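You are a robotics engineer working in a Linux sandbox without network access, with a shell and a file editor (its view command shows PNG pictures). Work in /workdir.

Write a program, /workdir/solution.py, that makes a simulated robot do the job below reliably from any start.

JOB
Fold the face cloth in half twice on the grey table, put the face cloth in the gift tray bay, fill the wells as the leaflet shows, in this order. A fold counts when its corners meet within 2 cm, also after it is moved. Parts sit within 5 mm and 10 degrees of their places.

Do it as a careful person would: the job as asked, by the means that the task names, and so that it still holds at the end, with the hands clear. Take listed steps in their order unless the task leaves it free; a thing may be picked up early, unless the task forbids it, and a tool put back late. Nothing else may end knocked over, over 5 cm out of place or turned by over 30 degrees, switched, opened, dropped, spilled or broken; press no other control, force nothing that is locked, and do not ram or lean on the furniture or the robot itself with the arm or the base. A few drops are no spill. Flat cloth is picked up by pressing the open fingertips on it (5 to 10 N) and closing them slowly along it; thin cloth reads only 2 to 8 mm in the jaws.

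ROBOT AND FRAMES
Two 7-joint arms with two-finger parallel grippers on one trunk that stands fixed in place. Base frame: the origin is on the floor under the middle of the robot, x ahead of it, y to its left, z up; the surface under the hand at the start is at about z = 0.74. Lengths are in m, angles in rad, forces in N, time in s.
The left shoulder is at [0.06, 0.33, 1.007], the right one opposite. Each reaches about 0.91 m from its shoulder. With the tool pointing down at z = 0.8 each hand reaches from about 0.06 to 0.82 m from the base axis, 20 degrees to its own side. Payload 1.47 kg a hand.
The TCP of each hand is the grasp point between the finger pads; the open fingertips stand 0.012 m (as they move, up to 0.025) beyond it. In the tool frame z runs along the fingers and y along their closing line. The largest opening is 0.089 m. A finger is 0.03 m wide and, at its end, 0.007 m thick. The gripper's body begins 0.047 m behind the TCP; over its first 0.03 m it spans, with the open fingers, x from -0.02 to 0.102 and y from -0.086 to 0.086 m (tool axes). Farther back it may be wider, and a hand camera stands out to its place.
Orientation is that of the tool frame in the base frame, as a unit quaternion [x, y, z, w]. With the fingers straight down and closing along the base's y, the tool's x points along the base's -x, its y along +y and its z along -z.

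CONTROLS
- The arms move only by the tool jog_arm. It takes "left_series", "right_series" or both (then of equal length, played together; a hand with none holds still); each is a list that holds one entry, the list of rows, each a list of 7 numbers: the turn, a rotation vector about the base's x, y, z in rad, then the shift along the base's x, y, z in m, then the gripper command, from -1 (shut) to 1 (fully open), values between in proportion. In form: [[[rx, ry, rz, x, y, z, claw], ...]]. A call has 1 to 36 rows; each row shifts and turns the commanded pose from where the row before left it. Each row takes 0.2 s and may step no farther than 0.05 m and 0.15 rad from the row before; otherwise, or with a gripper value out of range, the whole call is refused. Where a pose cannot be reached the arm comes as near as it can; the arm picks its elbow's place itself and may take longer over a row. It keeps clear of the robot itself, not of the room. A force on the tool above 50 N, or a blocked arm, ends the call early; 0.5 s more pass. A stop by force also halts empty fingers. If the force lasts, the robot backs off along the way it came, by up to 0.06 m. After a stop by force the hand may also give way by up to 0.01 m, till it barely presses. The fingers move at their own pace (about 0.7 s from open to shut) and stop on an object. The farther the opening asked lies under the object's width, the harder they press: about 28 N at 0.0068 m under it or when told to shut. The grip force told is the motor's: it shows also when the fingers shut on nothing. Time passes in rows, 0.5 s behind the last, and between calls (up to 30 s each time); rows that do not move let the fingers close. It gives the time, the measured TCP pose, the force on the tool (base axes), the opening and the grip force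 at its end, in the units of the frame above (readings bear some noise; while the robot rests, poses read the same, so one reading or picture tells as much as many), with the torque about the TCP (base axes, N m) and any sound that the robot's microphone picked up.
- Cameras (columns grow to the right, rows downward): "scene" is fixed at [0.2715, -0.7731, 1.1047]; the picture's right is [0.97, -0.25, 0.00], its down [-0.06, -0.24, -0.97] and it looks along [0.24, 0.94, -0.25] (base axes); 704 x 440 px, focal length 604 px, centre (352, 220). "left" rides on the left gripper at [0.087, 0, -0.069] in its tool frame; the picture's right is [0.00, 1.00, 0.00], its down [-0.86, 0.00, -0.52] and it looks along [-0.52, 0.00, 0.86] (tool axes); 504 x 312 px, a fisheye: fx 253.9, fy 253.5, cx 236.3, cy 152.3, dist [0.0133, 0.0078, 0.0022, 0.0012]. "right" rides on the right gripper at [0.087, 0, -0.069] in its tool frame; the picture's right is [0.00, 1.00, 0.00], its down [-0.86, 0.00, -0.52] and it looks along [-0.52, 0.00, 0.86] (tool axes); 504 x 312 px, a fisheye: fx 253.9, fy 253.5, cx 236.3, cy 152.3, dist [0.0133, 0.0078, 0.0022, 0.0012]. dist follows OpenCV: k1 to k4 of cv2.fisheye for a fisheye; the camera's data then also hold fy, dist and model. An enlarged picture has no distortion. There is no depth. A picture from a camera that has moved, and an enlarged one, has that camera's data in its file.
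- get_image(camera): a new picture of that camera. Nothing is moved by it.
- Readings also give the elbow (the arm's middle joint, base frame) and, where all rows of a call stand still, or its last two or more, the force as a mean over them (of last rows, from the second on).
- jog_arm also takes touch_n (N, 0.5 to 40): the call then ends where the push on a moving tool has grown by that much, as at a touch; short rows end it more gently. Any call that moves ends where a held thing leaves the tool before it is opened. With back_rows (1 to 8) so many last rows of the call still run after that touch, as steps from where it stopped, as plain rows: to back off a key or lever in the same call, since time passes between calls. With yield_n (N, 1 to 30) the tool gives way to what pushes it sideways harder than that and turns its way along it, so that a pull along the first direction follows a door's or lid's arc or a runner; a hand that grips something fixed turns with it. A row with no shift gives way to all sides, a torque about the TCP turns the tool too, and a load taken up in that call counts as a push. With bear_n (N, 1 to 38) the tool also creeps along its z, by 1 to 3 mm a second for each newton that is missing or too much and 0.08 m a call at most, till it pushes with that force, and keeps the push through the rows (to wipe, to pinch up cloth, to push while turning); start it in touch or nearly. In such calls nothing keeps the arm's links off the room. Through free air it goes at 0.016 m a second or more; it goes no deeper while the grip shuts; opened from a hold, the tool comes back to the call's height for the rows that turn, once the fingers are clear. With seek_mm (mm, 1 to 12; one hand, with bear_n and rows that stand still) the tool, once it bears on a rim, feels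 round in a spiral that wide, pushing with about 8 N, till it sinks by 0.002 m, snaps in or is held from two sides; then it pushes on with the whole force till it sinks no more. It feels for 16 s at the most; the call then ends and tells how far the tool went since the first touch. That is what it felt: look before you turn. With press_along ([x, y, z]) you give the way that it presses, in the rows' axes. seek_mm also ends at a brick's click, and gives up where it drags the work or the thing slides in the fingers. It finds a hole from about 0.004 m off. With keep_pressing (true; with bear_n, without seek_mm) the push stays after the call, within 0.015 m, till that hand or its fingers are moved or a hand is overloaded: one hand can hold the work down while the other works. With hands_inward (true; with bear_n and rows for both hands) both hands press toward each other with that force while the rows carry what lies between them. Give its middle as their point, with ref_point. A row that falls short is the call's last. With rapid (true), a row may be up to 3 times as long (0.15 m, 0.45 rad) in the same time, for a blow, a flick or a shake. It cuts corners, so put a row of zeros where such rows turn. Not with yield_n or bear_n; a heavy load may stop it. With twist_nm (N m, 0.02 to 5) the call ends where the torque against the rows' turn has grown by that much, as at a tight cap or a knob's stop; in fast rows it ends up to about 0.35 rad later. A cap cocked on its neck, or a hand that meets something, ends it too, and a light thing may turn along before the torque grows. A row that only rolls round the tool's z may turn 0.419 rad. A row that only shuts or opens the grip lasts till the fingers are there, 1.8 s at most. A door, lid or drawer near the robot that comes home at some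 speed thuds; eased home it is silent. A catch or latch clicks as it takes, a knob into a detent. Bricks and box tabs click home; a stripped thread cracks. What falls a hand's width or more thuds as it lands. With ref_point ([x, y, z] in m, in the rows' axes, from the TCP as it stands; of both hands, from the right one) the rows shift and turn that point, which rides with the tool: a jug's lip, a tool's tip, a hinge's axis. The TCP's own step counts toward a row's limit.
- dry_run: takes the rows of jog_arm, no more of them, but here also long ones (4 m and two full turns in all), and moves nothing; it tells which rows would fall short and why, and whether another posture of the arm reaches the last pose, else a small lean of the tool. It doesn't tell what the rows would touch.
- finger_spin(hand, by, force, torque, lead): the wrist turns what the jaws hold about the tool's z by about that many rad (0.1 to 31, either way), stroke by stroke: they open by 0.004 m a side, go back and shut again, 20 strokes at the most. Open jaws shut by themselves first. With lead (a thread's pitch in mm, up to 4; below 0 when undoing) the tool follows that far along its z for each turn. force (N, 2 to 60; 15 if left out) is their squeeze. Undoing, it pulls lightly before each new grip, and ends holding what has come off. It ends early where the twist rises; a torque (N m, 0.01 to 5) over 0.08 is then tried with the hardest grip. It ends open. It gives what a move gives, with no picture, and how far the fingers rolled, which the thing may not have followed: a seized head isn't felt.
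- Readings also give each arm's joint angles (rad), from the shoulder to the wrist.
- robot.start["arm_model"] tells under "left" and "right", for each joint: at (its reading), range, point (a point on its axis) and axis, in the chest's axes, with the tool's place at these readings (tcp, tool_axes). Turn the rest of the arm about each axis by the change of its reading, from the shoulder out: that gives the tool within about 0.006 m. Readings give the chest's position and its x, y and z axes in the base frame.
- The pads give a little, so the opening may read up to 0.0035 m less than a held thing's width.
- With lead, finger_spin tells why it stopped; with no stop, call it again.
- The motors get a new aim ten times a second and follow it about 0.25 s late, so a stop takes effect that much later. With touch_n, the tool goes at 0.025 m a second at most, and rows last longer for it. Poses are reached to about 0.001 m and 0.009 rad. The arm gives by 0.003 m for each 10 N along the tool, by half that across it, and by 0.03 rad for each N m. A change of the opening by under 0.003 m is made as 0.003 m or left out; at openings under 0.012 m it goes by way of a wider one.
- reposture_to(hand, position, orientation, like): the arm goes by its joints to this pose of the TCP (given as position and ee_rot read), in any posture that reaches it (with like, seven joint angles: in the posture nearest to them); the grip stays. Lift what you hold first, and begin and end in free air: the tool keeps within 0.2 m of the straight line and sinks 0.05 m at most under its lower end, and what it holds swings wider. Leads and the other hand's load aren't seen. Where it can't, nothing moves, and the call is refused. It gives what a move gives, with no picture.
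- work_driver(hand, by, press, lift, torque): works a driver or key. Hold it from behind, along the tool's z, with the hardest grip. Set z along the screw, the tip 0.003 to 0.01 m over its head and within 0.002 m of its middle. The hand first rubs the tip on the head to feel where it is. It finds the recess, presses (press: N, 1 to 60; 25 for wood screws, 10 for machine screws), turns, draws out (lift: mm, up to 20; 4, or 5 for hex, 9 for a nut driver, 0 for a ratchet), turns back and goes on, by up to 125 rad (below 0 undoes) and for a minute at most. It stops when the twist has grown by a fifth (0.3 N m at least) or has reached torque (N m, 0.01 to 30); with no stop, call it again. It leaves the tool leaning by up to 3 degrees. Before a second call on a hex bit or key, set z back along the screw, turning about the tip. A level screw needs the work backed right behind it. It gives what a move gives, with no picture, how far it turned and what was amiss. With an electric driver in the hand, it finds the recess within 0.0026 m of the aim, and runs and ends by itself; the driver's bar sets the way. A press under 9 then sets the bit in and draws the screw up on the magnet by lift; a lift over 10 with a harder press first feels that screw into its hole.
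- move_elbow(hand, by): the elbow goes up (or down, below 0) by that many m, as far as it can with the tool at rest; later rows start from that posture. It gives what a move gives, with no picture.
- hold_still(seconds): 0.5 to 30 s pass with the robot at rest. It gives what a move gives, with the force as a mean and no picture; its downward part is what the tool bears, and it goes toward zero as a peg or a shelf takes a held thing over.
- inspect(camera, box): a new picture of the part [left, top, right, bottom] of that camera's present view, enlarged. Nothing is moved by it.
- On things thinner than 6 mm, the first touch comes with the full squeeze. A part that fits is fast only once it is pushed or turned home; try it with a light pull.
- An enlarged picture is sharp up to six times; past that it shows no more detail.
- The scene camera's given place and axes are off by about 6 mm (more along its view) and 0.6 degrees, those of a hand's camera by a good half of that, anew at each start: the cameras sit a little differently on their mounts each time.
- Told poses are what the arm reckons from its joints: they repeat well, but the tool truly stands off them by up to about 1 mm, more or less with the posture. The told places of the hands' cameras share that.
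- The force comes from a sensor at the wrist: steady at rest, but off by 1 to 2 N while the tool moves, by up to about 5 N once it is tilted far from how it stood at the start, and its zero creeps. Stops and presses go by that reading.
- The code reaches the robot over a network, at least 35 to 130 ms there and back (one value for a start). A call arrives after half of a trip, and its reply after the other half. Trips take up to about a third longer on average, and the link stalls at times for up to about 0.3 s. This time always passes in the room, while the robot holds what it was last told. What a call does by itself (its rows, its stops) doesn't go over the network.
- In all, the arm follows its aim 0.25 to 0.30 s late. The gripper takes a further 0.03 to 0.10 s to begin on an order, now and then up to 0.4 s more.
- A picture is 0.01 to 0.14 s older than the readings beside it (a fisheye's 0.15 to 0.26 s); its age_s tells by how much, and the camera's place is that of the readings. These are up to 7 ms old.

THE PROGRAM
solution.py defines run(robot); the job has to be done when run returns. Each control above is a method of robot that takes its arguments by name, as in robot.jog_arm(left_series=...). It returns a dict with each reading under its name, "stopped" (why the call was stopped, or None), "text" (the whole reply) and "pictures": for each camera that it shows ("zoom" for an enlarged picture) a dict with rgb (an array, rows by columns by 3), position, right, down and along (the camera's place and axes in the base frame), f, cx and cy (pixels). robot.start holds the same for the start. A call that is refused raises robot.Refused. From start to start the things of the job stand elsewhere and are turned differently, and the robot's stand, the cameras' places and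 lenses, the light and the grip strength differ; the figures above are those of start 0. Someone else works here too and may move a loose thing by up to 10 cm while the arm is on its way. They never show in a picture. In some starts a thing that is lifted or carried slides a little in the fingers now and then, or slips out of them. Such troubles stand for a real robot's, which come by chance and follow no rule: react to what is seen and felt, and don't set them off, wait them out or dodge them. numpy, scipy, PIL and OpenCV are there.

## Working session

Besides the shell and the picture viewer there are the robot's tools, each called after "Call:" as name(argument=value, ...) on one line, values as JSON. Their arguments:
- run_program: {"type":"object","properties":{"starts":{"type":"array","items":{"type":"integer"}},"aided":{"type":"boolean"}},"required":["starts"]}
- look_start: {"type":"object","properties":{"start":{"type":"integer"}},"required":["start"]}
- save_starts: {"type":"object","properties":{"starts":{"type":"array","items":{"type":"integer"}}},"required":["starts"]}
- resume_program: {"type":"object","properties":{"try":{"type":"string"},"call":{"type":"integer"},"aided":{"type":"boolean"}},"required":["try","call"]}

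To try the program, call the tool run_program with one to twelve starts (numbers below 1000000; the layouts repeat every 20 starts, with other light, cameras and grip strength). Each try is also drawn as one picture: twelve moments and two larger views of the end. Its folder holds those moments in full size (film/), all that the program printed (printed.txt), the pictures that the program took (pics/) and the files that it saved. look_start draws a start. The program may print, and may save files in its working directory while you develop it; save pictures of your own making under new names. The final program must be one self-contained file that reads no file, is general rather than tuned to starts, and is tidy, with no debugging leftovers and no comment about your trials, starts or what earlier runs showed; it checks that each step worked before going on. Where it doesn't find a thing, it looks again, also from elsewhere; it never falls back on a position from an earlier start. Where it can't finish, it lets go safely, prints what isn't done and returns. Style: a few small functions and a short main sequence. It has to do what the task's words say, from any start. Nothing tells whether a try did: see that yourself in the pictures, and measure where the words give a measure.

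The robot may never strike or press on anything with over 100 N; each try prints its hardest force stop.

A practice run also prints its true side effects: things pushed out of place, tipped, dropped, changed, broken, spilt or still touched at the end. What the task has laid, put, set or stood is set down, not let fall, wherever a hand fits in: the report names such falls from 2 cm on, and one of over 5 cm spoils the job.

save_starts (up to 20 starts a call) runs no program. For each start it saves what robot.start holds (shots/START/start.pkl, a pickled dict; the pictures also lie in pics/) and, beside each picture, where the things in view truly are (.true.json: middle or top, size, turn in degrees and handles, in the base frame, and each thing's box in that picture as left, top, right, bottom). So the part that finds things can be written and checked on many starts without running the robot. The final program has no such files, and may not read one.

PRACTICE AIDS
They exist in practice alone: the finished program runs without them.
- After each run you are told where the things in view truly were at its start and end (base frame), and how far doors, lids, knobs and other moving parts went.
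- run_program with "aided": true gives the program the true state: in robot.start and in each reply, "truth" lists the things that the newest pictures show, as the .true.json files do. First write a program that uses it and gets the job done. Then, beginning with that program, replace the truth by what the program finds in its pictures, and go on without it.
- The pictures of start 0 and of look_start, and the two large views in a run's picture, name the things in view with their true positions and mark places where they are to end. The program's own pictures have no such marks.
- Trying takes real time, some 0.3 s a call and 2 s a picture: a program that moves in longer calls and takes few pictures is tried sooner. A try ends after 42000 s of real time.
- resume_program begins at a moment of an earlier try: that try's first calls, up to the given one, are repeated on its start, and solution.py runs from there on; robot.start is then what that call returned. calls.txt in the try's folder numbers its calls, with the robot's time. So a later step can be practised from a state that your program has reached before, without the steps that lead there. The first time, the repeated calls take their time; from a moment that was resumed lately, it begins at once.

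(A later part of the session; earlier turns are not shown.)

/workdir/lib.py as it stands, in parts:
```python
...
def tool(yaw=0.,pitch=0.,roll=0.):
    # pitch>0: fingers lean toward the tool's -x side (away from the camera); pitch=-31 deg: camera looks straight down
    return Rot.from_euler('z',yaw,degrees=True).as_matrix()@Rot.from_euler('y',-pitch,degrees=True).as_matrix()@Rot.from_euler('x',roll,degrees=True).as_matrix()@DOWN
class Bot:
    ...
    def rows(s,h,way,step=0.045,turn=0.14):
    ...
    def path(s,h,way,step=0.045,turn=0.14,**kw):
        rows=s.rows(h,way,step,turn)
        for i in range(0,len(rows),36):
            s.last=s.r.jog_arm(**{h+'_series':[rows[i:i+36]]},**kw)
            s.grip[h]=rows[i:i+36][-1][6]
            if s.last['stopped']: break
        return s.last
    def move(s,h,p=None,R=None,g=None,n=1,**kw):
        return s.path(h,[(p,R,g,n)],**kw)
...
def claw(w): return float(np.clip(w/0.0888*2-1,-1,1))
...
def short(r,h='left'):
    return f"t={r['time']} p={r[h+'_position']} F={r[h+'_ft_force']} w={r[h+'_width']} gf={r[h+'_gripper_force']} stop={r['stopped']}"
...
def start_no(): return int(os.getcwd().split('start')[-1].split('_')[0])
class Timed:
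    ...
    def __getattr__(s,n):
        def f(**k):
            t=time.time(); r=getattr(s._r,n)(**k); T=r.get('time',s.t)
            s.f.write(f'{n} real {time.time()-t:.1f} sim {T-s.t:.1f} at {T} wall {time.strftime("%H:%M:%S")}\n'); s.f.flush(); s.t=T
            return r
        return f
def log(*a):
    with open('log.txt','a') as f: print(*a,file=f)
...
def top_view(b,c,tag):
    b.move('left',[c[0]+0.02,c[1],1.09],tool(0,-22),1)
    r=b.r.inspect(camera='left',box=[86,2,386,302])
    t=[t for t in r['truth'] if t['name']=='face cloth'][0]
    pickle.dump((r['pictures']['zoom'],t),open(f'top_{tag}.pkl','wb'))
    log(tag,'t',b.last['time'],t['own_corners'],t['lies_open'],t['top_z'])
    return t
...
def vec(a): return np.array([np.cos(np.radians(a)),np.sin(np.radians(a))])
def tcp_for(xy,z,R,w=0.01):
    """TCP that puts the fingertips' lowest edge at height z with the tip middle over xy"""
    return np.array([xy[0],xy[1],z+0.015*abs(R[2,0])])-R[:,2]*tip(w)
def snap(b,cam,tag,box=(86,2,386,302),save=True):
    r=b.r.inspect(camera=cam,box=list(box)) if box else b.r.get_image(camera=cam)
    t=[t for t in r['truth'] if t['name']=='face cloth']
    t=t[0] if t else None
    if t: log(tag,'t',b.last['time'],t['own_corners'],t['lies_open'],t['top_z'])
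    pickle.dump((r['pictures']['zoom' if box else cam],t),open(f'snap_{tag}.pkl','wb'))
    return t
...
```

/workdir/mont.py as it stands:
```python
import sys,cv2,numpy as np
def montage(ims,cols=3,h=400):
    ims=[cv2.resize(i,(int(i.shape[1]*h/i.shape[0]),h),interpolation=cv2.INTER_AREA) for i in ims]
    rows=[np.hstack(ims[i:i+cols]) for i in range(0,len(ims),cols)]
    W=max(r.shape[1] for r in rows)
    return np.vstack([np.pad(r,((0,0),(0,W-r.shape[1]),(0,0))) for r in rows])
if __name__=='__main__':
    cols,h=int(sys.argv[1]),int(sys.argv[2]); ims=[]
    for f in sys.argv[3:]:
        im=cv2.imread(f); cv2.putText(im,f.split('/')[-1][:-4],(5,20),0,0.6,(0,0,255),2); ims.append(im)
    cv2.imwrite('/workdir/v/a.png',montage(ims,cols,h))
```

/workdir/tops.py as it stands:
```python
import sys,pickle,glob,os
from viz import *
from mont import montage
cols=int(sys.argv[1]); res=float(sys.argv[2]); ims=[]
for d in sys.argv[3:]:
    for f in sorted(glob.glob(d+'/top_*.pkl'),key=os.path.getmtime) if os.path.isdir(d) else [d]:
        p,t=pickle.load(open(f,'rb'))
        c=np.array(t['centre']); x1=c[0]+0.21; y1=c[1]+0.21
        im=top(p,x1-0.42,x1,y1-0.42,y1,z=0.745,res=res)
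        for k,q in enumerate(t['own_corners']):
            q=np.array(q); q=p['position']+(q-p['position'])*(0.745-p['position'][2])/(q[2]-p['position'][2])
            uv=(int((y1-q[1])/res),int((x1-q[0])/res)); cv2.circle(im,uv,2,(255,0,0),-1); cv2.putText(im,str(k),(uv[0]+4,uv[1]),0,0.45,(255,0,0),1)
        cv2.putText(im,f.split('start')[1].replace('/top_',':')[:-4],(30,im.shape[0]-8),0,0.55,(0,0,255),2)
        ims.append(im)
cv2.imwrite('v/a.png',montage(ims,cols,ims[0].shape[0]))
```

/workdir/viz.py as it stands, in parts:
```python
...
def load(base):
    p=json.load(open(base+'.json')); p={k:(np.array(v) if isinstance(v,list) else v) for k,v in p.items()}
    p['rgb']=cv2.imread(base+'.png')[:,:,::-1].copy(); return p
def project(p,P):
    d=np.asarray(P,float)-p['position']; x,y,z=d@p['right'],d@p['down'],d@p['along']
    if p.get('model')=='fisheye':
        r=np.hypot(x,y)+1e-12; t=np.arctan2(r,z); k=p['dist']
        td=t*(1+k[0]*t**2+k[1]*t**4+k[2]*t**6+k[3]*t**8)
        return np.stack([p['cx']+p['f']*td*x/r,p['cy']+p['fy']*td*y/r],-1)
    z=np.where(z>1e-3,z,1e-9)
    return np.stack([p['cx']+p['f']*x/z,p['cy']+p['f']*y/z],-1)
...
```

Call:
run_program(starts=[0,20,40,60,80,100,120,140], aided=true)

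```text
start 0: the program ran to its end; ended at 107 s after 55 calls; force stops 0; side effects: none; picture: runs/005_start0/film.png
truly, at the start (base frame, m): face cloth middle [0.56, 0.334, 0.76], its own corners [[0.576, 0.407, 0.743], [0.504, 0.344, 0.743], [0.536, 0.193, 0.743], [0.662, 0.394, 0.744]], 36% lying open; grey table top [0.709, 0.311, 0.74], turned -90.0 degrees; gift tray bay top [0.626, 0.091, 0.744], turned -90.0 degrees; yellow guest soap middle [0.447, 0.114, 0.752], turned 146.0 degrees; orange guest soap middle [0.39, 0.038, 0.752], turned 7.0 degrees; red guest soap middle [0.371, 0.165, 0.752], turned -144.0 degrees; purple guest soap middle [0.429, -0.128, 0.752], turned -21.0 degrees; blue guest soap middle [0.405, -0.046, 0.752], turned -168.0 degrees; green guest soap middle [0.49, -0.047, 0.752], turned 87.0 degrees; bath oil vial middle [0.432, 0.182, 0.774], turned 108.0 degrees; bath oil vial middle [0.367, -0.132, 0.774], turned -144.0 degrees; lip balm stick middle [0.492, 0.181, 0.772], turned 75.0 degrees; lip balm stick middle [0.473, 0.042, 0.772], turned -123.0 degrees; lip balm stick middle [0.347, -0.022, 0.772], turned 83.0 degrees; gift tray middle [0.626, 0.013, 0.752], turned -90.0 degrees; yellow soap strip middle [0.599, -0.236, 0.747], turned -1.0 degrees
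truly, at the end (base frame, m): face cloth middle [0.5, 0.304, 0.76], its own corners [[0.432, 0.352, 0.755], [0.522, 0.226, 0.743], [0.517, 0.24, 0.787], [0.472, 0.24, 0.81]], 25% lying open; grey table top [0.709, 0.311, 0.74], turned -90.0 degrees; gift tray bay top [0.626, 0.091, 0.744], turned -90.0 degrees; yellow guest soap middle [0.447, 0.114, 0.752], turned 146.0 degrees; orange guest soap middle [0.39, 0.038, 0.752], turned 7.0 degrees; red guest soap middle [0.371, 0.165, 0.752], turned -144.0 degrees; purple guest soap middle [0.429, -0.128, 0.752], turned -21.0 degrees; blue guest soap middle [0.405, -0.046, 0.752], turned -168.0 degrees; green guest soap middle [0.49, -0.047, 0.752], turned 87.0 degrees; bath oil vial middle [0.432, 0.182, 0.774], turned 108.0 degrees; bath oil vial middle [0.367, -0.132, 0.774], turned -144.0 degrees; lip balm stick middle [0.492, 0.181, 0.772], turned 75.0 degrees; lip balm stick middle [0.473, 0.042, 0.772], turned -123.0 degrees; lip balm stick middle [0.347, -0.022, 0.772], turned 83.0 degrees; gift tray middle [0.626, 0.013, 0.752], turned -90.0 degrees; gift leaflet middle [0.928, 0.136, 0.873], turned -80.0 degrees

start 20: the program ran to its end; ended at 107 s after 55 calls; force stops 0; side effects: none; picture: runs/005_start20/film.png
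truly, at the start (base frame, m): face cloth middle [0.56, 0.334, 0.76], its own corners [[0.576, 0.407, 0.743], [0.504, 0.344, 0.743], [0.536, 0.192, 0.743], [0.662, 0.394, 0.744]], 36% lying open; grey table top [0.709, 0.311, 0.74], turned -90.0 degrees; gift tray bay top [0.626, 0.09, 0.744], turned -90.0 degrees; yellow guest soap middle [0.447, 0.114, 0.752], turned 146.0 degrees; orange guest soap middle [0.39, 0.038, 0.752], turned 7.0 degrees; red guest soap middle [0.371, 0.165, 0.752], turned -145.0 degrees; purple guest soap middle [0.429, -0.128, 0.752], turned -21.0 degrees; blue guest soap middle [0.405, -0.046, 0.752], turned -168.0 degrees; green guest soap middle [0.49, -0.047, 0.752], turned 86.0 degrees; bath oil vial middle [0.432, 0.182, 0.774], turned 108.0 degrees; bath oil vial middle [0.367, -0.132, 0.774], turned -144.0 degrees; lip balm stick middle [0.492, 0.181, 0.772], turned 75.0 degrees; lip balm stick middle [0.473, 0.042, 0.772], turned -123.0 degrees; lip balm stick middle [0.347, -0.022, 0.772], turned 83.0 degrees; yellow soap strip middle [0.599, -0.236, 0.747], turned -1.0 degrees; gift tray middle [0.626, 0.013, 0.752], turned -90.0 degrees
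truly, at the end (base frame, m): face cloth middle [0.644, 0.148, 0.764], its own corners [[0.586, 0.115, 0.747], [0.621, 0.214, 0.743], [0.536, 0.212, 0.77], [0.636, 0.071, 0.749]], 28% lying open; grey table top [0.709, 0.311, 0.74], turned -90.0 degrees; gift tray bay top [0.626, 0.09, 0.744], turned -90.0 degrees; yellow guest soap middle [0.447, 0.114, 0.752], turned 146.0 degrees; orange guest soap middle [0.39, 0.038, 0.752], turned 7.0 degrees; red guest soap middle [0.371, 0.165, 0.752], turned -145.0 degrees; purple guest soap middle [0.429, -0.128, 0.752], turned -21.0 degrees; blue guest soap middle [0.405, -0.046, 0.752], turned -168.0 degrees; green guest soap middle [0.49, -0.047, 0.752], turned 86.0 degrees; bath oil vial middle [0.432, 0.182, 0.774], turned 108.0 degrees; bath oil vial middle [0.367, -0.132, 0.774], turned -144.0 degrees; lip balm stick middle [0.492, 0.181, 0.772], turned 75.0 degrees; lip balm stick middle [0.473, 0.042, 0.772], turned -123.0 degrees; lip balm stick middle [0.347, -0.022, 0.772], turned 83.0 degrees; gift tray middle [0.626, 0.013, 0.752], turned -90.0 degrees; gift leaflet middle [0.928, 0.136, 0.873], turned -80.0 degrees

start 40: the program ran to its end; ended at 109 s after 55 calls; force stops 0; side effects: none; picture: runs/005_start40/film.png
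truly, at the start (base frame, m): face cloth middle [0.56, 0.334, 0.76], its own corners [[0.576, 0.407, 0.743], [0.504, 0.344, 0.743], [0.536, 0.193, 0.743], [0.662, 0.394, 0.744]], 36% lying open; grey table top [0.709, 0.311, 0.74], turned -90.0 degrees; gift tray bay top [0.626, 0.091, 0.744], turned -90.0 degrees; yellow guest soap middle [0.447, 0.114, 0.752], turned 146.0 degrees; orange guest soap middle [0.39, 0.038, 0.752], turned 7.0 degrees; red guest soap middle [0.371, 0.165, 0.752], turned -144.0 degrees; purple guest soap middle [0.429, -0.128, 0.752], turned -21.0 degrees; blue guest soap middle [0.405, -0.046, 0.752], turned -168.0 degrees; green guest soap middle [0.49, -0.047, 0.752], turned 87.0 degrees; bath oil vial middle [0.432, 0.182, 0.774], turned 108.0 degrees; bath oil vial middle [0.367, -0.132, 0.774], turned -144.0 degrees; lip balm stick middle [0.492, 0.181, 0.772], turned 75.0 degrees; lip balm stick middle [0.473, 0.042, 0.772], turned -123.0 degrees; lip balm stick middle [0.347, -0.022, 0.772], turned 83.0 degrees; yellow soap strip middle [0.599, -0.236, 0.747], turned -1.0 degrees; purple soap strip middle [0.599, -0.28, 0.747], turned 0.0 degrees
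truly, at the end (base frame, m): face cloth middle [0.607, 0.167, 0.759], its own corners [[0.525, 0.119, 0.773], [0.567, 0.255, 0.755], [0.474, 0.213, 0.743], [0.719, 0.125, 0.757]], 41% lying open; grey table top [0.709, 0.311, 0.74], turned -90.0 degrees; gift tray bay top [0.626, 0.091, 0.744], turned -90.0 degrees; yellow guest soap middle [0.447, 0.114, 0.752], turned 146.0 degrees; orange guest soap middle [0.39, 0.038, 0.752], turned 7.0 degrees; red guest soap middle [0.371, 0.165, 0.752], turned -144.0 degrees; purple guest soap middle [0.429, -0.128, 0.752], turned -21.0 degrees; blue guest soap middle [0.405, -0.046, 0.752], turned -168.0 degrees; green guest soap middle [0.49, -0.047, 0.752], turned 87.0 degrees; bath oil vial middle [0.432, 0.182, 0.774], turned 108.0 degrees; bath oil vial middle [0.367, -0.132, 0.774], turned -144.0 degrees; lip balm stick middle [0.506, 0.14, 0.749], turned -10.0 degrees; lip balm stick middle [0.473, 0.042, 0.772], turned -123.0 degrees; lip balm stick middle [0.347, -0.022, 0.772], turned 83.0 degrees; gift tray middle [0.626, 0.013, 0.752], turned -90.0 degrees; gift leaflet middle [0.928, 0.136, 0.873], turned -80.0 degrees

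start 60: the program ran to its end; ended at 93 s after 55 calls; force stops 0; side effects: none; picture: runs/005_start60/film.png
truly, at the start (base frame, m): face cloth middle [0.56, 0.334, 0.76], its own corners [[0.576, 0.407, 0.743], [0.504, 0.344, 0.743], [0.536, 0.192, 0.743], [0.662, 0.394, 0.744]], 36% lying open; grey table top [0.709, 0.311, 0.74], turned -90.0 degrees; gift tray bay top [0.626, 0.09, 0.744], turned -90.0 degrees; yellow guest soap middle [0.447, 0.114, 0.752], turned 146.0 degrees; orange guest soap middle [0.39, 0.038, 0.752], turned 7.0 degrees; red guest soap middle [0.371, 0.165, 0.752], turned -145.0 degrees; purple guest soap middle [0.429, -0.128, 0.752], turned -21.0 degrees; blue guest soap middle [0.405, -0.046, 0.752], turned -168.0 degrees; green guest soap middle [0.49, -0.047, 0.752], turned 86.0 degrees; bath oil vial middle [0.432, 0.182, 0.774], turned 108.0 degrees; bath oil vial middle [0.367, -0.132, 0.774], turned -144.0 degrees; lip balm stick middle [0.492, 0.181, 0.772], turned 75.0 degrees; lip balm stick middle [0.473, 0.042, 0.772], turned -123.0 degrees; lip balm stick middle [0.347, -0.022, 0.772], turned 83.0 degrees; gift tray middle [0.626, 0.013, 0.752], turned -90.0 degrees; yellow soap strip middle [0.599, -0.236, 0.747], turned -1.0 degrees
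truly, at the end (base frame, m): face cloth middle [0.556, 0.541, 0.755], its own corners [[0.593, 0.633, 0.744], [0.495, 0.454, 0.743], [0.657, 0.573, 0.747], [0.647, 0.625, 0.746]], 36% lying open; grey table top [0.709, 0.311, 0.74], turned -90.0 degrees; gift tray bay top [0.626, 0.09, 0.744], turned -90.0 degrees; yellow guest soap middle [0.447, 0.114, 0.752], turned 146.0 degrees; orange guest soap middle [0.39, 0.038, 0.752], turned 7.0 degrees; red guest soap middle [0.371, 0.165, 0.752], turned -145.0 degrees; purple guest soap middle [0.429, -0.128, 0.752], turned -21.0 degrees; blue guest soap middle [0.405, -0.046, 0.752], turned -168.0 degrees; green guest soap middle [0.49, -0.047, 0.752], turned 86.0 degrees; bath oil vial middle [0.432, 0.182, 0.774], turned 108.0 degrees; bath oil vial middle [0.367, -0.132, 0.774], turned -144.0 degrees; lip balm stick middle [0.492, 0.181, 0.772], turned 75.0 degrees; lip balm stick middle [0.473, 0.042, 0.772], turned -123.0 degrees; lip balm stick middle [0.347, -0.022, 0.772], turned 83.0 degrees; gift tray middle [0.626, 0.013, 0.752], turned -90.0 degrees; gift leaflet middle [0.928, 0.136, 0.873], turned -80.0 degrees

start 80: the program ran to its end; ended at 129 s after 55 calls; force stops 0; side effects: none; picture: runs/005_start80/film.png
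truly, at the start (base frame, m): face cloth middle [0.56, 0.334, 0.76], its own corners [[0.576, 0.407, 0.743], [0.504, 0.344, 0.743], [0.536, 0.193, 0.743], [0.662, 0.394, 0.744]], 36% lying open; grey table top [0.709, 0.311, 0.74], turned -90.0 degrees; gift tray bay top [0.626, 0.091, 0.744], turned -90.0 degrees; yellow guest soap middle [0.447, 0.114, 0.752], turned 146.0 degrees; orange guest soap middle [0.39, 0.038, 0.752], turned 7.0 degrees; red guest soap middle [0.371, 0.165, 0.752], turned -144.0 degrees; purple guest soap middle [0.429, -0.128, 0.752], turned -21.0 degrees; blue guest soap middle [0.405, -0.046, 0.752], turned -168.0 degrees; green guest soap middle [0.49, -0.047, 0.752], turned 87.0 degrees; bath oil vial middle [0.432, 0.182, 0.774], turned 108.0 degrees; bath oil vial middle [0.367, -0.132, 0.774], turned -144.0 degrees; lip balm stick middle [0.492, 0.181, 0.772], turned 75.0 degrees; lip balm stick middle [0.473, 0.042, 0.772], turned -123.0 degrees; lip balm stick middle [0.347, -0.022, 0.772], turned 83.0 degrees; yellow soap strip middle [0.599, -0.236, 0.747], turned -1.0 degrees; purple soap strip middle [0.599, -0.28, 0.747], turned 0.0 degrees
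truly, at the end (base frame, m): face cloth middle [0.594, 0.186, 0.761], its own corners [[0.498, 0.164, 0.795], [0.586, 0.32, 0.745], [0.688, 0.289, 0.743], [0.66, 0.025, 0.752]], 50% lying open; grey table top [0.709, 0.311, 0.74], turned -90.0 degrees; gift tray bay top [0.626, 0.091, 0.744], turned -90.0 degrees; yellow guest soap middle [0.447, 0.114, 0.752], turned 146.0 degrees; orange guest soap middle [0.39, 0.038, 0.752], turned 7.0 degrees; red guest soap middle [0.371, 0.165, 0.752], turned -144.0 degrees; purple guest soap middle [0.429, -0.128, 0.752], turned -21.0 degrees; blue guest soap middle [0.405, -0.046, 0.752], turned -168.0 degrees; green guest soap middle [0.49, -0.047, 0.752], turned 87.0 degrees; bath oil vial middle [0.432, 0.182, 0.774], turned 108.0 degrees; bath oil vial middle [0.367, -0.132, 0.774], turned -144.0 degrees; lip balm stick middle [0.492, 0.181, 0.772], turned 75.0 degrees; lip balm stick middle [0.473, 0.042, 0.772], turned -123.0 degrees; lip balm stick middle [0.347, -0.022, 0.772], turned 83.0 degrees; gift tray middle [0.626, 0.013, 0.752], turned -90.0 degrees; yellow soap strip middle [0.599, -0.236, 0.747], turned -1.0 degrees

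start 100: the program ran to its end; ended at 122 s after 55 calls; force stops 0; side effects: none; picture: runs/005_start100/film.png
truly, at the start (base frame, m): face cloth middle [0.56, 0.334, 0.76], its own corners [[0.576, 0.407, 0.743], [0.504, 0.344, 0.743], [0.536, 0.192, 0.743], [0.662, 0.394, 0.744]], 36% lying open; grey table top [0.709, 0.311, 0.74], turned -90.0 degrees; gift tray bay top [0.626, 0.09, 0.744], turned -90.0 degrees; yellow guest soap middle [0.447, 0.114, 0.752], turned 146.0 degrees; orange guest soap middle [0.39, 0.038, 0.752], turned 7.0 degrees; red guest soap middle [0.371, 0.165, 0.752], turned -145.0 degrees; purple guest soap middle [0.429, -0.128, 0.752], turned -21.0 degrees; blue guest soap middle [0.405, -0.046, 0.752], turned -168.0 degrees; green guest soap middle [0.49, -0.047, 0.752], turned 86.0 degrees; bath oil vial middle [0.432, 0.182, 0.774], turned 108.0 degrees; bath oil vial middle [0.367, -0.132, 0.774], turned -144.0 degrees; lip balm stick middle [0.492, 0.181, 0.772], turned 75.0 degrees; lip balm stick middle [0.473, 0.042, 0.772], turned -123.0 degrees; lip balm stick middle [0.347, -0.022, 0.772], turned 83.0 degrees; gift tray middle [0.626, 0.013, 0.752], turned -90.0 degrees; yellow soap strip middle [0.599, -0.236, 0.747], turned -1.0 degrees
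truly, at the end (base frame, m): face cloth middle [0.614, 0.127, 0.761], its own corners [[0.608, 0.267, 0.755], [0.556, 0.243, 0.743], [0.648, 0.097, 0.747], [0.624, 0.158, 0.788]], 36% lying open; grey table top [0.709, 0.311, 0.74], turned -90.0 degrees; gift tray bay top [0.626, 0.09, 0.744], turned -90.0 degrees; yellow guest soap middle [0.447, 0.114, 0.752], turned 146.0 degrees; orange guest soap middle [0.39, 0.038, 0.752], turned 7.0 degrees; red guest soap middle [0.371, 0.165, 0.752], turned -145.0 degrees; purple guest soap middle [0.429, -0.128, 0.752], turned -21.0 degrees; blue guest soap middle [0.405, -0.046, 0.752], turned -168.0 degrees; green guest soap middle [0.49, -0.047, 0.752], turned 86.0 degrees; bath oil vial middle [0.432, 0.182, 0.774], turned 108.0 degrees; bath oil vial middle [0.367, -0.132, 0.774], turned -144.0 degrees; lip balm stick middle [0.492, 0.181, 0.772], turned 75.0 degrees; lip balm stick middle [0.473, 0.042, 0.772], turned -123.0 degrees; lip balm stick middle [0.347, -0.022, 0.772], turned 83.0 degrees; gift tray middle [0.626, 0.013, 0.752], turned -90.0 degrees; yellow soap strip middle [0.599, -0.236, 0.747], turned -1.0 degrees

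start 120: the program ran to its end; ended at 113 s after 55 calls; force stops 0; side effects: none; picture: runs/005_start120/film.png
truly, at the start (base frame, m): face cloth middle [0.56, 0.334, 0.76], its own corners [[0.576, 0.407, 0.743], [0.504, 0.344, 0.743], [0.536, 0.193, 0.743], [0.662, 0.394, 0.744]], 36% lying open; grey table top [0.709, 0.311, 0.74], turned -90.0 degrees; gift tray bay top [0.626, 0.091, 0.744], turned -90.0 degrees; yellow guest soap middle [0.447, 0.114, 0.752], turned 146.0 degrees; orange guest soap middle [0.39, 0.038, 0.752], turned 7.0 degrees; red guest soap middle [0.371, 0.165, 0.752], turned -144.0 degrees; purple guest soap middle [0.429, -0.128, 0.752], turned -21.0 degrees; blue guest soap middle [0.405, -0.046, 0.752], turned -168.0 degrees; green guest soap middle [0.49, -0.047, 0.752], turned 87.0 degrees; bath oil vial middle [0.432, 0.182, 0.774], turned 108.0 degrees; bath oil vial middle [0.367, -0.132, 0.774], turned -144.0 degrees; lip balm stick middle [0.492, 0.181, 0.772], turned 75.0 degrees; lip balm stick middle [0.473, 0.042, 0.772], turned -123.0 degrees; lip balm stick middle [0.347, -0.022, 0.772], turned 83.0 degrees; yellow soap strip middle [0.599, -0.236, 0.747], turned -1.0 degrees; purple soap strip middle [0.599, -0.28, 0.747], turned 0.0 degrees
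truly, at the end (base frame, m): face cloth middle [0.608, 0.164, 0.758], its own corners [[0.613, 0.143, 0.759], [0.534, 0.192, 0.749], [0.71, 0.299, 0.743], [0.551, 0.137, 0.771]], 44% lying open; grey table top [0.709, 0.311, 0.74], turned -90.0 degrees; gift tray bay top [0.626, 0.091, 0.744], turned -90.0 degrees; yellow guest soap middle [0.447, 0.114, 0.752], turned 146.0 degrees; orange guest soap middle [0.39, 0.038, 0.752], turned 7.0 degrees; red guest soap middle [0.371, 0.165, 0.752], turned -144.0 degrees; purple guest soap middle [0.429, -0.128, 0.752], turned -21.0 degrees; blue guest soap middle [0.405, -0.046, 0.752], turned -168.0 degrees; green guest soap middle [0.49, -0.047, 0.752], turned 87.0 degrees; bath oil vial middle [0.432, 0.182, 0.774], turned 108.0 degrees; bath oil vial middle [0.367, -0.132, 0.774], turned -144.0 degrees; lip balm stick middle [0.492, 0.181, 0.772], turned 75.0 degrees; lip balm stick middle [0.473, 0.042, 0.772], turned -123.0 degrees; lip balm stick middle [0.347, -0.022, 0.772], turned 83.0 degrees; gift tray middle [0.626, 0.013, 0.752], turned -90.0 degrees; gift leaflet middle [0.928, 0.136, 0.873], turned -80.0 degrees

start 140: the program ran to its end; ended at 110 s after 55 calls; force stops 0; side effects: none; picture: runs/005_start140/film.png
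truly, at the start (base frame, m): face cloth middle [0.56, 0.334, 0.76], its own corners [[0.576, 0.407, 0.743], [0.504, 0.344, 0.743], [0.536, 0.192, 0.743], [0.662, 0.394, 0.744]], 36% lying open; grey table top [0.709, 0.311, 0.74], turned -90.0 degrees; gift tray bay top [0.626, 0.09, 0.744], turned -90.0 degrees; yellow guest soap middle [0.447, 0.114, 0.752], turned 146.0 degrees; orange guest soap middle [0.39, 0.038, 0.752], turned 7.0 degrees; red guest soap middle [0.371, 0.165, 0.752], turned -145.0 degrees; purple guest soap middle [0.429, -0.128, 0.752], turned -21.0 degrees; blue guest soap middle [0.405, -0.046, 0.752], turned -168.0 degrees; green guest soap middle [0.49, -0.047, 0.752], turned 86.0 degrees; bath oil vial middle [0.432, 0.182, 0.774], turned 108.0 degrees; bath oil vial middle [0.367, -0.132, 0.774], turned -144.0 degrees; lip balm stick middle [0.492, 0.181, 0.772], turned 75.0 degrees; lip balm stick middle [0.473, 0.042, 0.772], turned -123.0 degrees; lip balm stick middle [0.347, -0.022, 0.772], turned 83.0 degrees; gift tray middle [0.626, 0.013, 0.752], turned -90.0 degrees; yellow soap strip middle [0.599, -0.236, 0.747], turned -1.0 degrees
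truly, at the end (base frame, m): face cloth middle [0.614, 0.07, 0.762], its own corners [[0.577, 0.111, 0.774], [0.551, 0.212, 0.751], [0.637, 0.148, 0.754], [0.703, 0.022, 0.779]], 36% lying open; grey table top [0.709, 0.311, 0.74], turned -90.0 degrees; gift tray bay top [0.626, 0.09, 0.744], turned -90.0 degrees; yellow guest soap middle [0.447, 0.114, 0.752], turned 146.0 degrees; orange guest soap middle [0.39, 0.038, 0.752], turned 7.0 degrees; red guest soap middle [0.371, 0.165, 0.752], turned -145.0 degrees; purple guest soap middle [0.429, -0.128, 0.752], turned -21.0 degrees; blue guest soap middle [0.405, -0.046, 0.752], turned -168.0 degrees; green guest soap middle [0.49, -0.047, 0.752], turned 86.0 degrees; bath oil vial middle [0.432, 0.182, 0.774], turned 108.0 degrees; bath oil vial middle [0.367, -0.132, 0.774], turned -144.0 degrees; lip balm stick middle [0.492, 0.181, 0.772], turned 75.0 degrees; lip balm stick middle [0.473, 0.042, 0.772], turned -123.0 degrees; lip balm stick middle [0.347, -0.022, 0.772], turned 83.0 degrees; gift tray middle [0.626, 0.013, 0.752], turned -90.0 degrees; gift leaflet middle [0.928, 0.136, 0.873], turned -80.0 degrees
```

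```bash
cd /workdir; for d in runs/005_*; do echo $d $(head -1 $d/timing.txt | cut -d' ' -f9) $(tail -1 $d/timing.txt); done; cat runs/005_start0/log.txt
```

```text
runs/005_start0 02:41:06 inspect real 1.3 sim 0.0 at 106.8 wall 02:57:23
runs/005_start100 02:41:06 inspect real 1.8 sim 0.0 at 121.5 wall 03:01:44
runs/005_start120 02:40:20 inspect real 1.3 sim 0.0 at 112.8 wall 03:00:28
runs/005_start140 02:40:20 inspect real 1.7 sim 0.0 at 110.2 wall 03:00:27
runs/005_start20 02:40:20 inspect real 1.7 sim 0.0 at 106.9 wall 03:00:19
runs/005_start40 02:40:20 inspect real 1.9 sim 0.0 at 108.4 wall 03:01:38
runs/005_start60 02:40:20 inspect real 1.4 sim 0.0 at 93.2 wall 02:53:45
runs/005_start80 02:40:20 inspect real 1.9 sim 0.0 at 128.4 wall 03:02:50
variant 0 0.04 0.012 0
  touch t=4.8 p=[0.6491, 0.3801, 0.7686] F=[-0.1, 0.0, 1.7] w=0.0404 gf=0.1 stop=stopped in row 1 
  shut t=12.4 p=[0.6492, 0.3795, 0.7695] F=[0.9, -0.4, 6.1] w=0.0072 gf=5.7 stop=None
1 t 17.5 [[0.573, 0.429, 0.743], [0.503, 0.348, 0.744], [0.709, 0.355, 0.743], [0.576, 0.588, 0.746]] 0.55 0.789
  touch t=21.6 p=[0.6907, 0.361, 0.7682] F=[0.1, 0.1, 2.0] w=0.04 gf=0.4 stop=stopped in row 1 (le
  shut t=29.8 p=[0.6908, 0.3612, 0.7683] F=[0.0, 0.0, 6.7] w=0.0072 gf=5.4 stop=None
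2 t 34.7 [[0.537, 0.37, 0.743], [0.437, 0.347, 0.743], [0.507, 0.246, 0.784], [0.649, 0.451, 0.747]] 0.42 0.789
  touch t=39.8 p=[0.5047, 0.2633, 0.7767] F=[0.0, 0.0, 1.9] w=0.0404 gf=0.0 stop=stopped in row 1 
  shut t=43.4 p=[0.5041, 0.2657, 0.7763] F=[-1.4, 0.2, 7.0] w=0.0084 gf=22.8 stop=None
  touch t=46.3 p=[0.6337, 0.4486, 0.7688] F=[0.1, -0.2, 1.9] w=0.0396 gf=0.1 stop=stopped in row 1
  shut t=54.6 p=[0.6337, 0.4489, 0.7689] F=[-0.6, 0.3, 6.8] w=0.0065 gf=2.7 stop=None
gl t 54.6 [[0.539, 0.37, 0.743], [0.437, 0.347, 0.743], [0.49, 0.25, 0.778], [0.637, 0.457, 0.747]] 0.39 0.79
gr t 54.6 [[0.539, 0.37, 0.743], [0.437, 0.347, 0.743], [0.49, 0.25, 0.778], [0.637, 0.457, 0.747]] 0.39 0.79
span 0.243 [-1.1, -8.1, -1.6] [0.4, 8.3, 1.2] 0.0032 0.0079
span 0.253 [-1.3, -13.8, -3.0] [0.7, 14.2, 2.4] 0.0032 0.0079
hang t 58.9 [[0.534, 0.53, 0.812], [0.532, 0.257, 0.813], [0.537, 0.253, 1.029], [0.562, 0.53, 1.054]] 0.12 1.054
midl t 59.7 [[0.539, 0.524, 0.803], [0.532, 0.252, 0.813], [0.537, 0.253, 1.029], [0.561, 0.532, 1.045]] 0.11 1.046
midr t 59.7 [[0.541, 0.524, 0.802], [0.529, 0.252, 0.813], [0.537, 0.253, 1.029], [0.56, 0.532, 1.045]] 0.1 1.046
aim [0.52671982 0.51326735] [0.52046821 0.27034778]
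endl t 63.2 [[0.539, 0.51, 0.743], [0.521, 0.237, 0.742], [0.52, 0.254, 0.78], [0.526, 0.528, 0.759]] 0.33 0.78
endr t 63.2 [[0.539, 0.51, 0.743], [0.521, 0.238, 0.742], [0.52, 0.254, 0.78], [0.526, 0.528, 0.759]] 0.33 0.78
3 t 69.9 [[0.534, 0.503, 0.743], [0.52, 0.226, 0.743], [0.53, 0.236, 0.787], [0.511, 0.5, 0.746]] 0.36 0.787
  touch t=74.0 p=[0.4555, 0.489, 0.7709] F=[-0.6, 0.1, 3.0] w=0.0396 gf=0.2 stop=stopped in row 1 
  shut t=77.4 p=[0.4561, 0.4888, 0.7709] F=[0.5, -1.2, 7.0] w=0.01 gf=23.2 stop=None
f2 t 79.9 [[0.47, 0.452, 0.76], [0.52, 0.23, 0.743], [0.526, 0.246, 0.787], [0.481, 0.407, 0.852]] 0.28 0.86
f2l t 79.9 [[0.47, 0.451, 0.759], [0.52, 0.23, 0.743], [0.526, 0.246, 0.787], [0.48, 0.407, 0.852]] 0.28 0.86
f2e t 82.6 [[0.436, 0.348, 0.754], [0.522, 0.226, 0.743], [0.517, 0.234, 0.779], [0.473, 0.262, 0.796]] 0.24 0.799
aim [0.456892   0.24237105]
4 t 86.7 [[0.432, 0.352, 0.755], [0.522, 0.226, 0.743], [0.517, 0.24, 0.787], [0.473, 0.239, 0.811]] 0.25 0.811
  touch t=91.3 p=[0.4174, 0.276, 0.7637] F=[-0.8, 1.0, 2.3] w=0.0449 gf=0.0 stop=stopped in row 1 
  shut t=94.7 p=[0.4177, 0.2762, 0.7644] F=[-1.5, 2.5, 7.4] w=0.0 gf=9.7 stop=None
carry t 99.6 [[0.432, 0.352, 0.755], [0.522, 0.226, 0.743], [0.517, 0.24, 0.787], [0.472, 0.24, 0.81]] 0.25 0.81
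5 t 106.8 [[0.432, 0.352, 0.755], [0.522, 0.226, 0.743], [0.517, 0.24, 0.787], [0.472, 0.24, 0.81]] 0.25 0.81
```

```bash
cd /workdir; for s in 20 40 60 80 100 120 140; do echo == $s; grep -E "shut|span|STOP|^hang" runs/005_start$s/log.txt | head -8 | cut -c1-150; done; python3 tops.py 6 0.0016 $(for s in 0 20 80 140; do for k in 1 2 3; do echo runs/005_start$s/top_$k.pkl; done; done)
```

```text
== 20
  shut t=13.1 p=[0.6491, 0.3801, 0.768] F=[0.3, 0.3, 7.0] w=0.0076 gf=5.2 stop=None
  shut t=27.0 p=[0.692, 0.3596, 0.7673] F=[-0.6, -0.5, 6.7] w=0.0048 gf=27.6 stop=None
  shut t=47.6 p=[0.5092, 0.2546, 0.7758] F=[-1.2, 0.4, 7.0] w=0.008 gf=7.0 stop=None
  shut t=53.7 p=[0.6263, 0.4534, 0.7687] F=[-0.1, 0.0, 6.8] w=0.0044 gf=21.7 stop=None
span 0.243 [0.0, -3.2, -1.3] [0.2, 2.7, 1.2] 0.0039 0.0028
span 0.253 [-0.4, -6.8, -1.7] [0.3, 6.4, 2.3] 0.0039 0.0028
hang t 59.0 [[0.566, 0.572, 0.821], [0.536, 0.316, 0.765], [0.55, 0.264, 0.982], [0.57, 0.535, 1.036]] 0.09 1.061
  shut t=77.9 p=[0.484, 0.5682, 0.7704] F=[-0.3, -1.7, 6.5] w=0.0037 gf=24.7 stop=None
== 40
  shut t=12.9 p=[0.6496, 0.3803, 0.7685] F=[-0.4, 0.3, 7.0] w=0.0081 gf=3.7 stop=None
  shut t=26.5 p=[0.6908, 0.3593, 0.7676] F=[0.7, -0.4, 7.4] w=0.0048 gf=28.1 stop=None
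  shut t=40.5 p=[0.5338, 0.2635, 0.7712] F=[-1.3, 0.0, 7.4] w=0.0039 gf=28.2 stop=None
  shut t=47.6 p=[0.6345, 0.4417, 0.7677] F=[-0.8, -0.1, 7.2] w=0.0036 gf=27.8 stop=None
span 0.243 [-1.2, -18.6, -2.8] [1.1, 18.1, 2.2] 0.0045 0.0039
span 0.253 [-0.4, -23.7, -5.5] [0.6, 23.3, 4.7] 0.0045 0.0039
hang t 52.5 [[0.544, 0.574, 0.826], [0.525, 0.32, 0.756], [0.551, 0.252, 1.013], [0.579, 0.495, 1.023]] 0.1 1.051
STOP stopped in row 1 (left hand): the held thing left the tool; the commanded pose is now the measured one
== 60
  shut t=12.8 p=[0.6494, 0.3796, 0.7668] F=[0.4, 0.0, 7.0] w=0.0073 gf=6.4 stop=None
  shut t=30.1 p=[0.6898, 0.3584, 0.7656] F=[-0.2, -0.6, 7.5] w=0.0063 gf=7.8 stop=None
  shut t=47.4 p=[0.5604, 0.2548, 0.7709] F=[-0.4, -1.2, 7.5] w=0.0 gf=7.0 stop=None
  shut t=53.4 p=[0.6482, 0.4432, 0.7674] F=[-2.2, -0.1, 7.3] w=0.0026 gf=27.8 stop=None
span 0.243 [-0.1, -0.2, -0.7] [0.2, 0.2, -0.4] 0.0023 0.0
span 0.253 [0.0, -0.7, -1.0] [0.3, -0.2, -0.2] 0.0023 0.0
hang t 57.3 [[0.631, 0.602, 0.797], [0.495, 0.453, 0.744], [0.597, 0.575, 0.798], [0.565, 0.536, 1.055]] 0.18 1.055
  shut t=72.2 p=[0.5432, 0.5657, 0.8928] F=[-0.4, -0.2, -0.8] w=0.0 gf=21.1 stop=None
== 80
  shut t=8.9 p=[0.6489, 0.3801, 0.7655] F=[1.4, 0.9, 6.1] w=0.0 gf=16.3 stop=None
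  shut t=29.2 p=[0.5383, 0.2096, 0.769] F=[0.2, -0.5, 7.1] w=0.0084 gf=5.5 stop=None
  shut t=49.0 p=[0.5149, 0.2713, 0.7721] F=[-0.2, -1.0, 6.4] w=0.0064 gf=3.3 stop=None
  shut t=59.7 p=[0.6811, 0.3949, 0.7673] F=[-0.5, -1.2, 7.2] w=0.0076 gf=5.8 stop=None
span 0.243 [-0.1, -0.1, -0.7] [-0.3, -0.4, 0.1] 0.0032 0.0036
span 0.253 [0.0, -0.3, -0.6] [-0.4, -0.5, 0.2] 0.0032 0.0036
hang t 64.5 [[0.599, 0.547, 0.806], [0.539, 0.286, 0.802], [0.549, 0.284, 0.975], [0.564, 0.539, 1.052]] 0.16 1.062
  shut t=88.1 p=[0.4966, 0.5355, 0.7707] F=[1.6, 0.2, 6.7] w=0.0064 gf=5.7 stop=None
== 100
  shut t=13.2 p=[0.6486, 0.3807, 0.7685] F=[-0.4, 0.1, 7.0] w=0.0064 gf=4.0 stop=None
  shut t=31.1 p=[0.6898, 0.356, 0.768] F=[-0.2, 0.2, 6.9] w=0.0072 gf=3.7 stop=None
  shut t=44.9 p=[0.4918, 0.2697, 0.7738] F=[-0.4, -0.5, 7.3] w=0.0084 gf=24.9 stop=None
  shut t=56.2 p=[0.6342, 0.4495, 0.7695] F=[0.9, -0.2, 6.9] w=0.0056 gf=3.5 stop=None
span 0.243 [-0.2, -3.6, -1.0] [0.3, 4.0, -0.1] 0.0056 0.0076
span 0.253 [0.0, -2.3, -0.8] [0.0, 2.7, -0.3] 0.0024 0.0076
hang t 61.6 [[0.564, 0.537, 0.807], [0.527, 0.268, 0.796], [0.546, 0.247, 1.013], [0.569, 0.52, 1.032]] 0.09 1.054
  shut t=85.6 p=[0.4595, 0.5077, 0.7763] F=[0.8, 0.4, 6.9] w=0.0076 gf=3.2 stop=None
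== 120
  shut t=12.1 p=[0.6492, 0.3792, 0.7691] F=[-0.1, 0.0, 6.6] w=0.0075 gf=4.2 stop=None
  shut t=31.2 p=[0.6974, 0.3657, 0.7681] F=[-0.6, 0.5, 6.6] w=0.0081 gf=2.9 stop=None
  shut t=44.8 p=[0.5396, 0.2804, 0.7684] F=[-2.7, -1.0, 7.6] w=0.0 gf=7.1 stop=None
  shut t=51.3 p=[0.6425, 0.4283, 0.7688] F=[-0.8, 0.7, 7.0] w=0.0032 gf=20.3 stop=None
span 0.243 [0.2, -0.1, -0.7] [-0.3, -0.2, 0.1] 0.0029 0.0
span 0.253 [-0.3, -0.3, -0.3] [-0.2, -0.2, 0.1] 0.0029 0.0
hang t 56.4 [[0.6, 0.613, 0.792], [0.498, 0.415, 0.744], [0.598, 0.6, 0.805], [0.584, 0.539, 1.04]] 0.19 1.045
  shut t=79.5 p=[0.5223, 0.6354, 0.7697] F=[1.6, 0.1, 6.7] w=0.0088 gf=3.4 stop=None
== 140
  shut t=13.3 p=[0.6491, 0.3792, 0.7692] F=[0.0, -0.2, 7.0] w=0.0067 gf=6.6 stop=None
  shut t=31.3 p=[0.6897, 0.3573, 0.7678] F=[-0.4, 0.1, 7.4] w=0.0067 gf=5.2 stop=None
  shut t=46.1 p=[0.5487, 0.2654, 0.7709] F=[-1.2, -0.1, 6.8] w=0.0 gf=20.9 stop=None
  shut t=57.1 p=[0.6408, 0.4424, 0.7691] F=[-0.3, 0.4, 6.8] w=0.006 gf=5.1 stop=None
span 0.243 [-0.2, 0.3, -0.4] [-0.1, -0.1, 0.5] 0.0024 0.0
span 0.253 [-0.7, 0.5, 0.0] [-0.1, 0.3, 0.1] 0.0024 0.0
hang t 62.3 [[0.604, 0.614, 0.792], [0.497, 0.432, 0.744], [0.589, 0.588, 0.796], [0.564, 0.538, 1.053]] 0.17 1.053
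  shut t=79.2 p=[0.5246, 0.635, 0.7792] F=[1.4, 0.3, 7.6] w=0.0103 gf=25.9 stop=None
```

View /workdir/v/a.png

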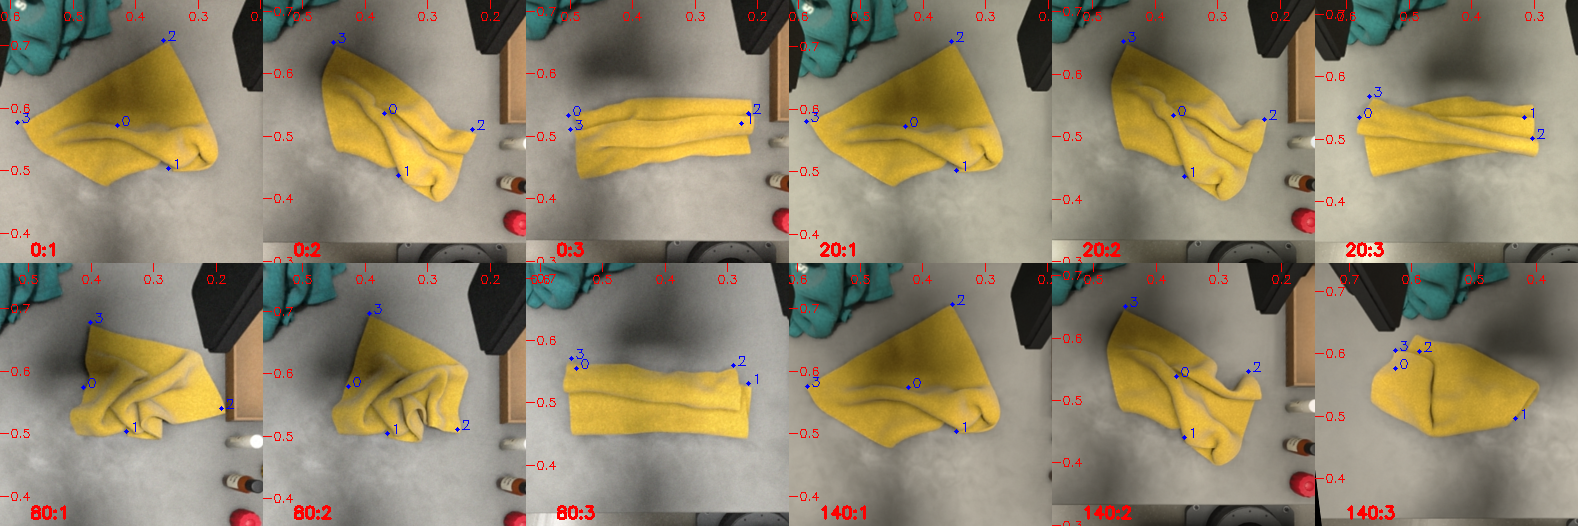

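```bash
cd /workdir; cat > snaps.py <<'EOF'
import sys,pickle
from viz import *
from mont import montage
cols=int(sys.argv[1]); h=int(sys.argv[2]); ims=[]
for f in sys.argv[3:]:
    p,t=pickle.load(open(f,'rb')); im=np.ascontiguousarray(p['rgb'][:,:,::-1])
    if t:
        for k,uv in enumerate(project(p,t['own_corners'])):
            if np.all(np.abs(uv)<2000):
                uv=tuple(int(x) for x in uv); cv2.circle(im,uv,2,(255,0,0),-1); cv2.putText(im,str(k),(uv[0]+4,uv[1]),0,0.55,(255,0,0),1)
    cv2.putText(im,f.split('start')[1].replace('/snap_',':').replace('/top_',':')[:-4],(5,im.shape[0]-8),0,0.7,(0,0,255),2); ims.append(im)
cv2.imwrite('v/a.png',montage(ims,cols,h))
EOF
sed -n 24,34p runs/005_start0/timing.txt; d=runs/005_start; python3 snaps.py 4 300 ${d}0/snap_{gl,gr,hang,endl}.pkl ${d}40/snap_{gl,gr,hang,midl}.pkl
```

```text
jog_arm real 15.5 sim 1.1 at 58.1 wall 02:51:37
jog_arm real 11.6 sim 0.8 at 58.9 wall 02:51:49
get_image real 1.7 sim 0.0 at 58.9 wall 02:51:50
jog_arm real 11.0 sim 0.8 at 59.7 wall 02:52:01
inspect real 2.1 sim 0.0 at 59.7 wall 02:52:03
inspect real 2.2 sim 0.0 at 59.7 wall 02:52:06
jog_arm real 46.8 sim 3.5 at 63.2 wall 02:52:52
inspect real 2.4 sim 0.0 at 63.2 wall 02:52:55
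inspect real 2.2 sim 0.0 at 63.2 wall 02:52:57
jog_arm real 20.4 sim 2.3 at 65.5 wall 02:53:17
jog_arm real 7.7 sim 2.8 at 68.3 wall 02:53:25
```

View /workdir/v/a.png

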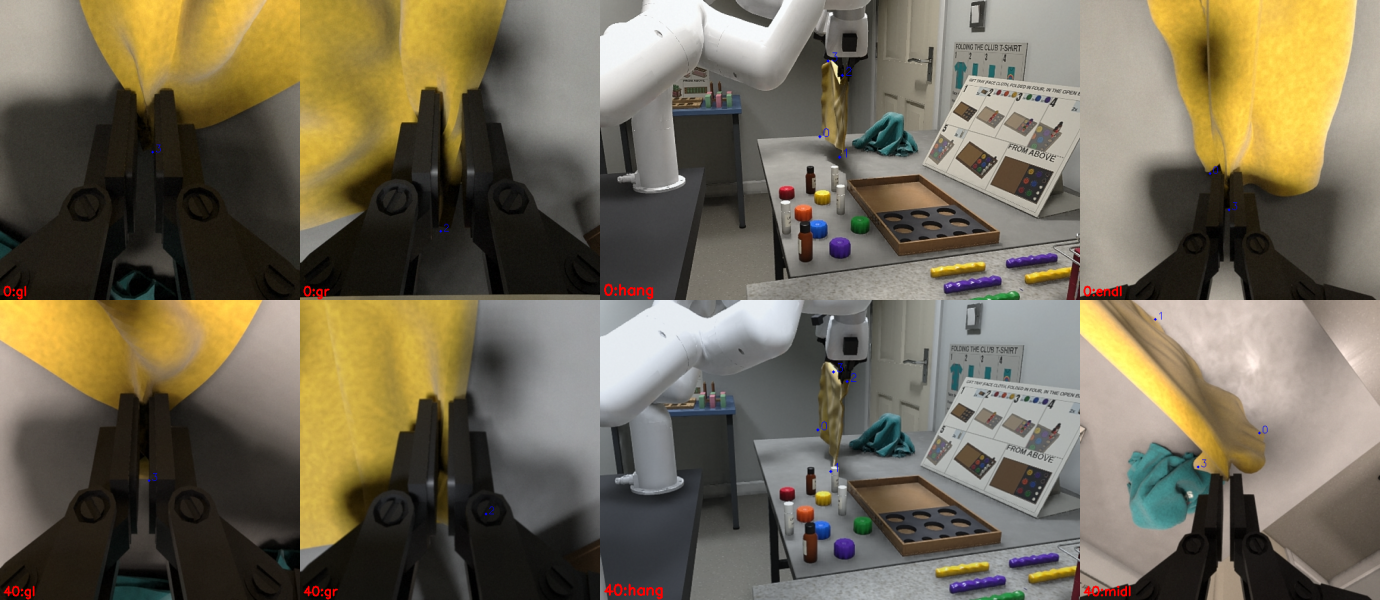

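```bash
cd /workdir
python3 - <<'EOF'
s=open('/workdir/lib.py').read()
s=s.replace("""s.f.flush(); s.t=T""","""s.f.flush(); s.t=T
            keep=[l for l in r['text'].split('\\n') if not any(x in l for x in('chest','elbow','joint','torque','ee_rot'))]
            with open('texts.txt','a') as g: print(n,{a:(len(b[0]) if 'series' in a else b) for a,b in k.items()},' | '.join(keep),file=g)""")
open('/workdir/lib.py','w').write(s)
EOF
cat > solution.py <<'EOF'
import sys,os,time
sys.path.insert(0,'/workdir')
from lib import *
def run(robot):
    b=Bot(Timed(robot)); s=start_no()//20
    T={t['name']:t for t in robot.start['truth']}; t=T['face cloth']; h='left'; w=0.04; g0=claw(w)
    u=vec(45)
    for trial,dy in enumerate([90,45,0]):
        c=np.array(t['own_corners'][3][:2]); R=tool(45+dy); xy=c-u*0.02
        b.path(h,[(tcp_for(xy,0.80,R,w),R,g0),(tcp_for(xy,0.749,R,w),None,None,2)],rapid=True,turn=0.25,step=0.06)
        r=b.move(h,tcp_for(xy,0.73,R,w),touch_n=5); log('method',s,'dy',dy,'touch',short(r,h)[:70])
        def go(rows,**k):
            b.last=r=b.r.jog_arm(left_series=[rows],**k); b.grip[h]=rows[-1][6]; log('   ',short(r,h))
        Z=[0]*6
        if s==0: go([Z+[g0],Z+[-1],Z+[-1],Z+[-1]],bear_n=7)
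        if s==1: go([[0,0,0,0,0,-0.001,g0]]+[[0,0,0,0,0,0.0001,g0+(-1-g0)*(i+1)/5] for i in range(5)]+[Z+[-1]]*2)
        if s==2: go([[0,0,0,0,0,-0.001,g0],Z+[-1],Z+[-1]])
        if s==3: go([Z+[g0]]+[Z+[g0+(-1-g0)*(i+1)/4] for i in range(4)]+[Z+[-1]],bear_n=4)
        if s==4:
            go([Z+[g0]],bear_n=7)
            for x in(0.03,0.02,0.013,0): go([Z+[claw(x)]])
            go([Z+[-1]]*2)
        if s==5:
            go([Z+[g0]],bear_n=7)
            for x in(0.03,0.02,0.013,0): go([Z+[claw(x)]],bear_n=7)
            go([Z+[-1]]*2)
        r=b.move(h,tcp_for(xy+u*0.005,0.775,R),n=2); log('    lifted',short(r,h),xy+u*0.005)
        t=snap(b,h,f'up{trial}',(186,150,286,250))
        b.path(h,[(tcp_for(xy+u*0.005,0.748,R),),(None,None,g0,1),(tcp_for(xy,0.80,R),)])
        t=snap(b,h,f'down{trial}',(136,92,336,292))
EOF
```

```text
(no output)
```

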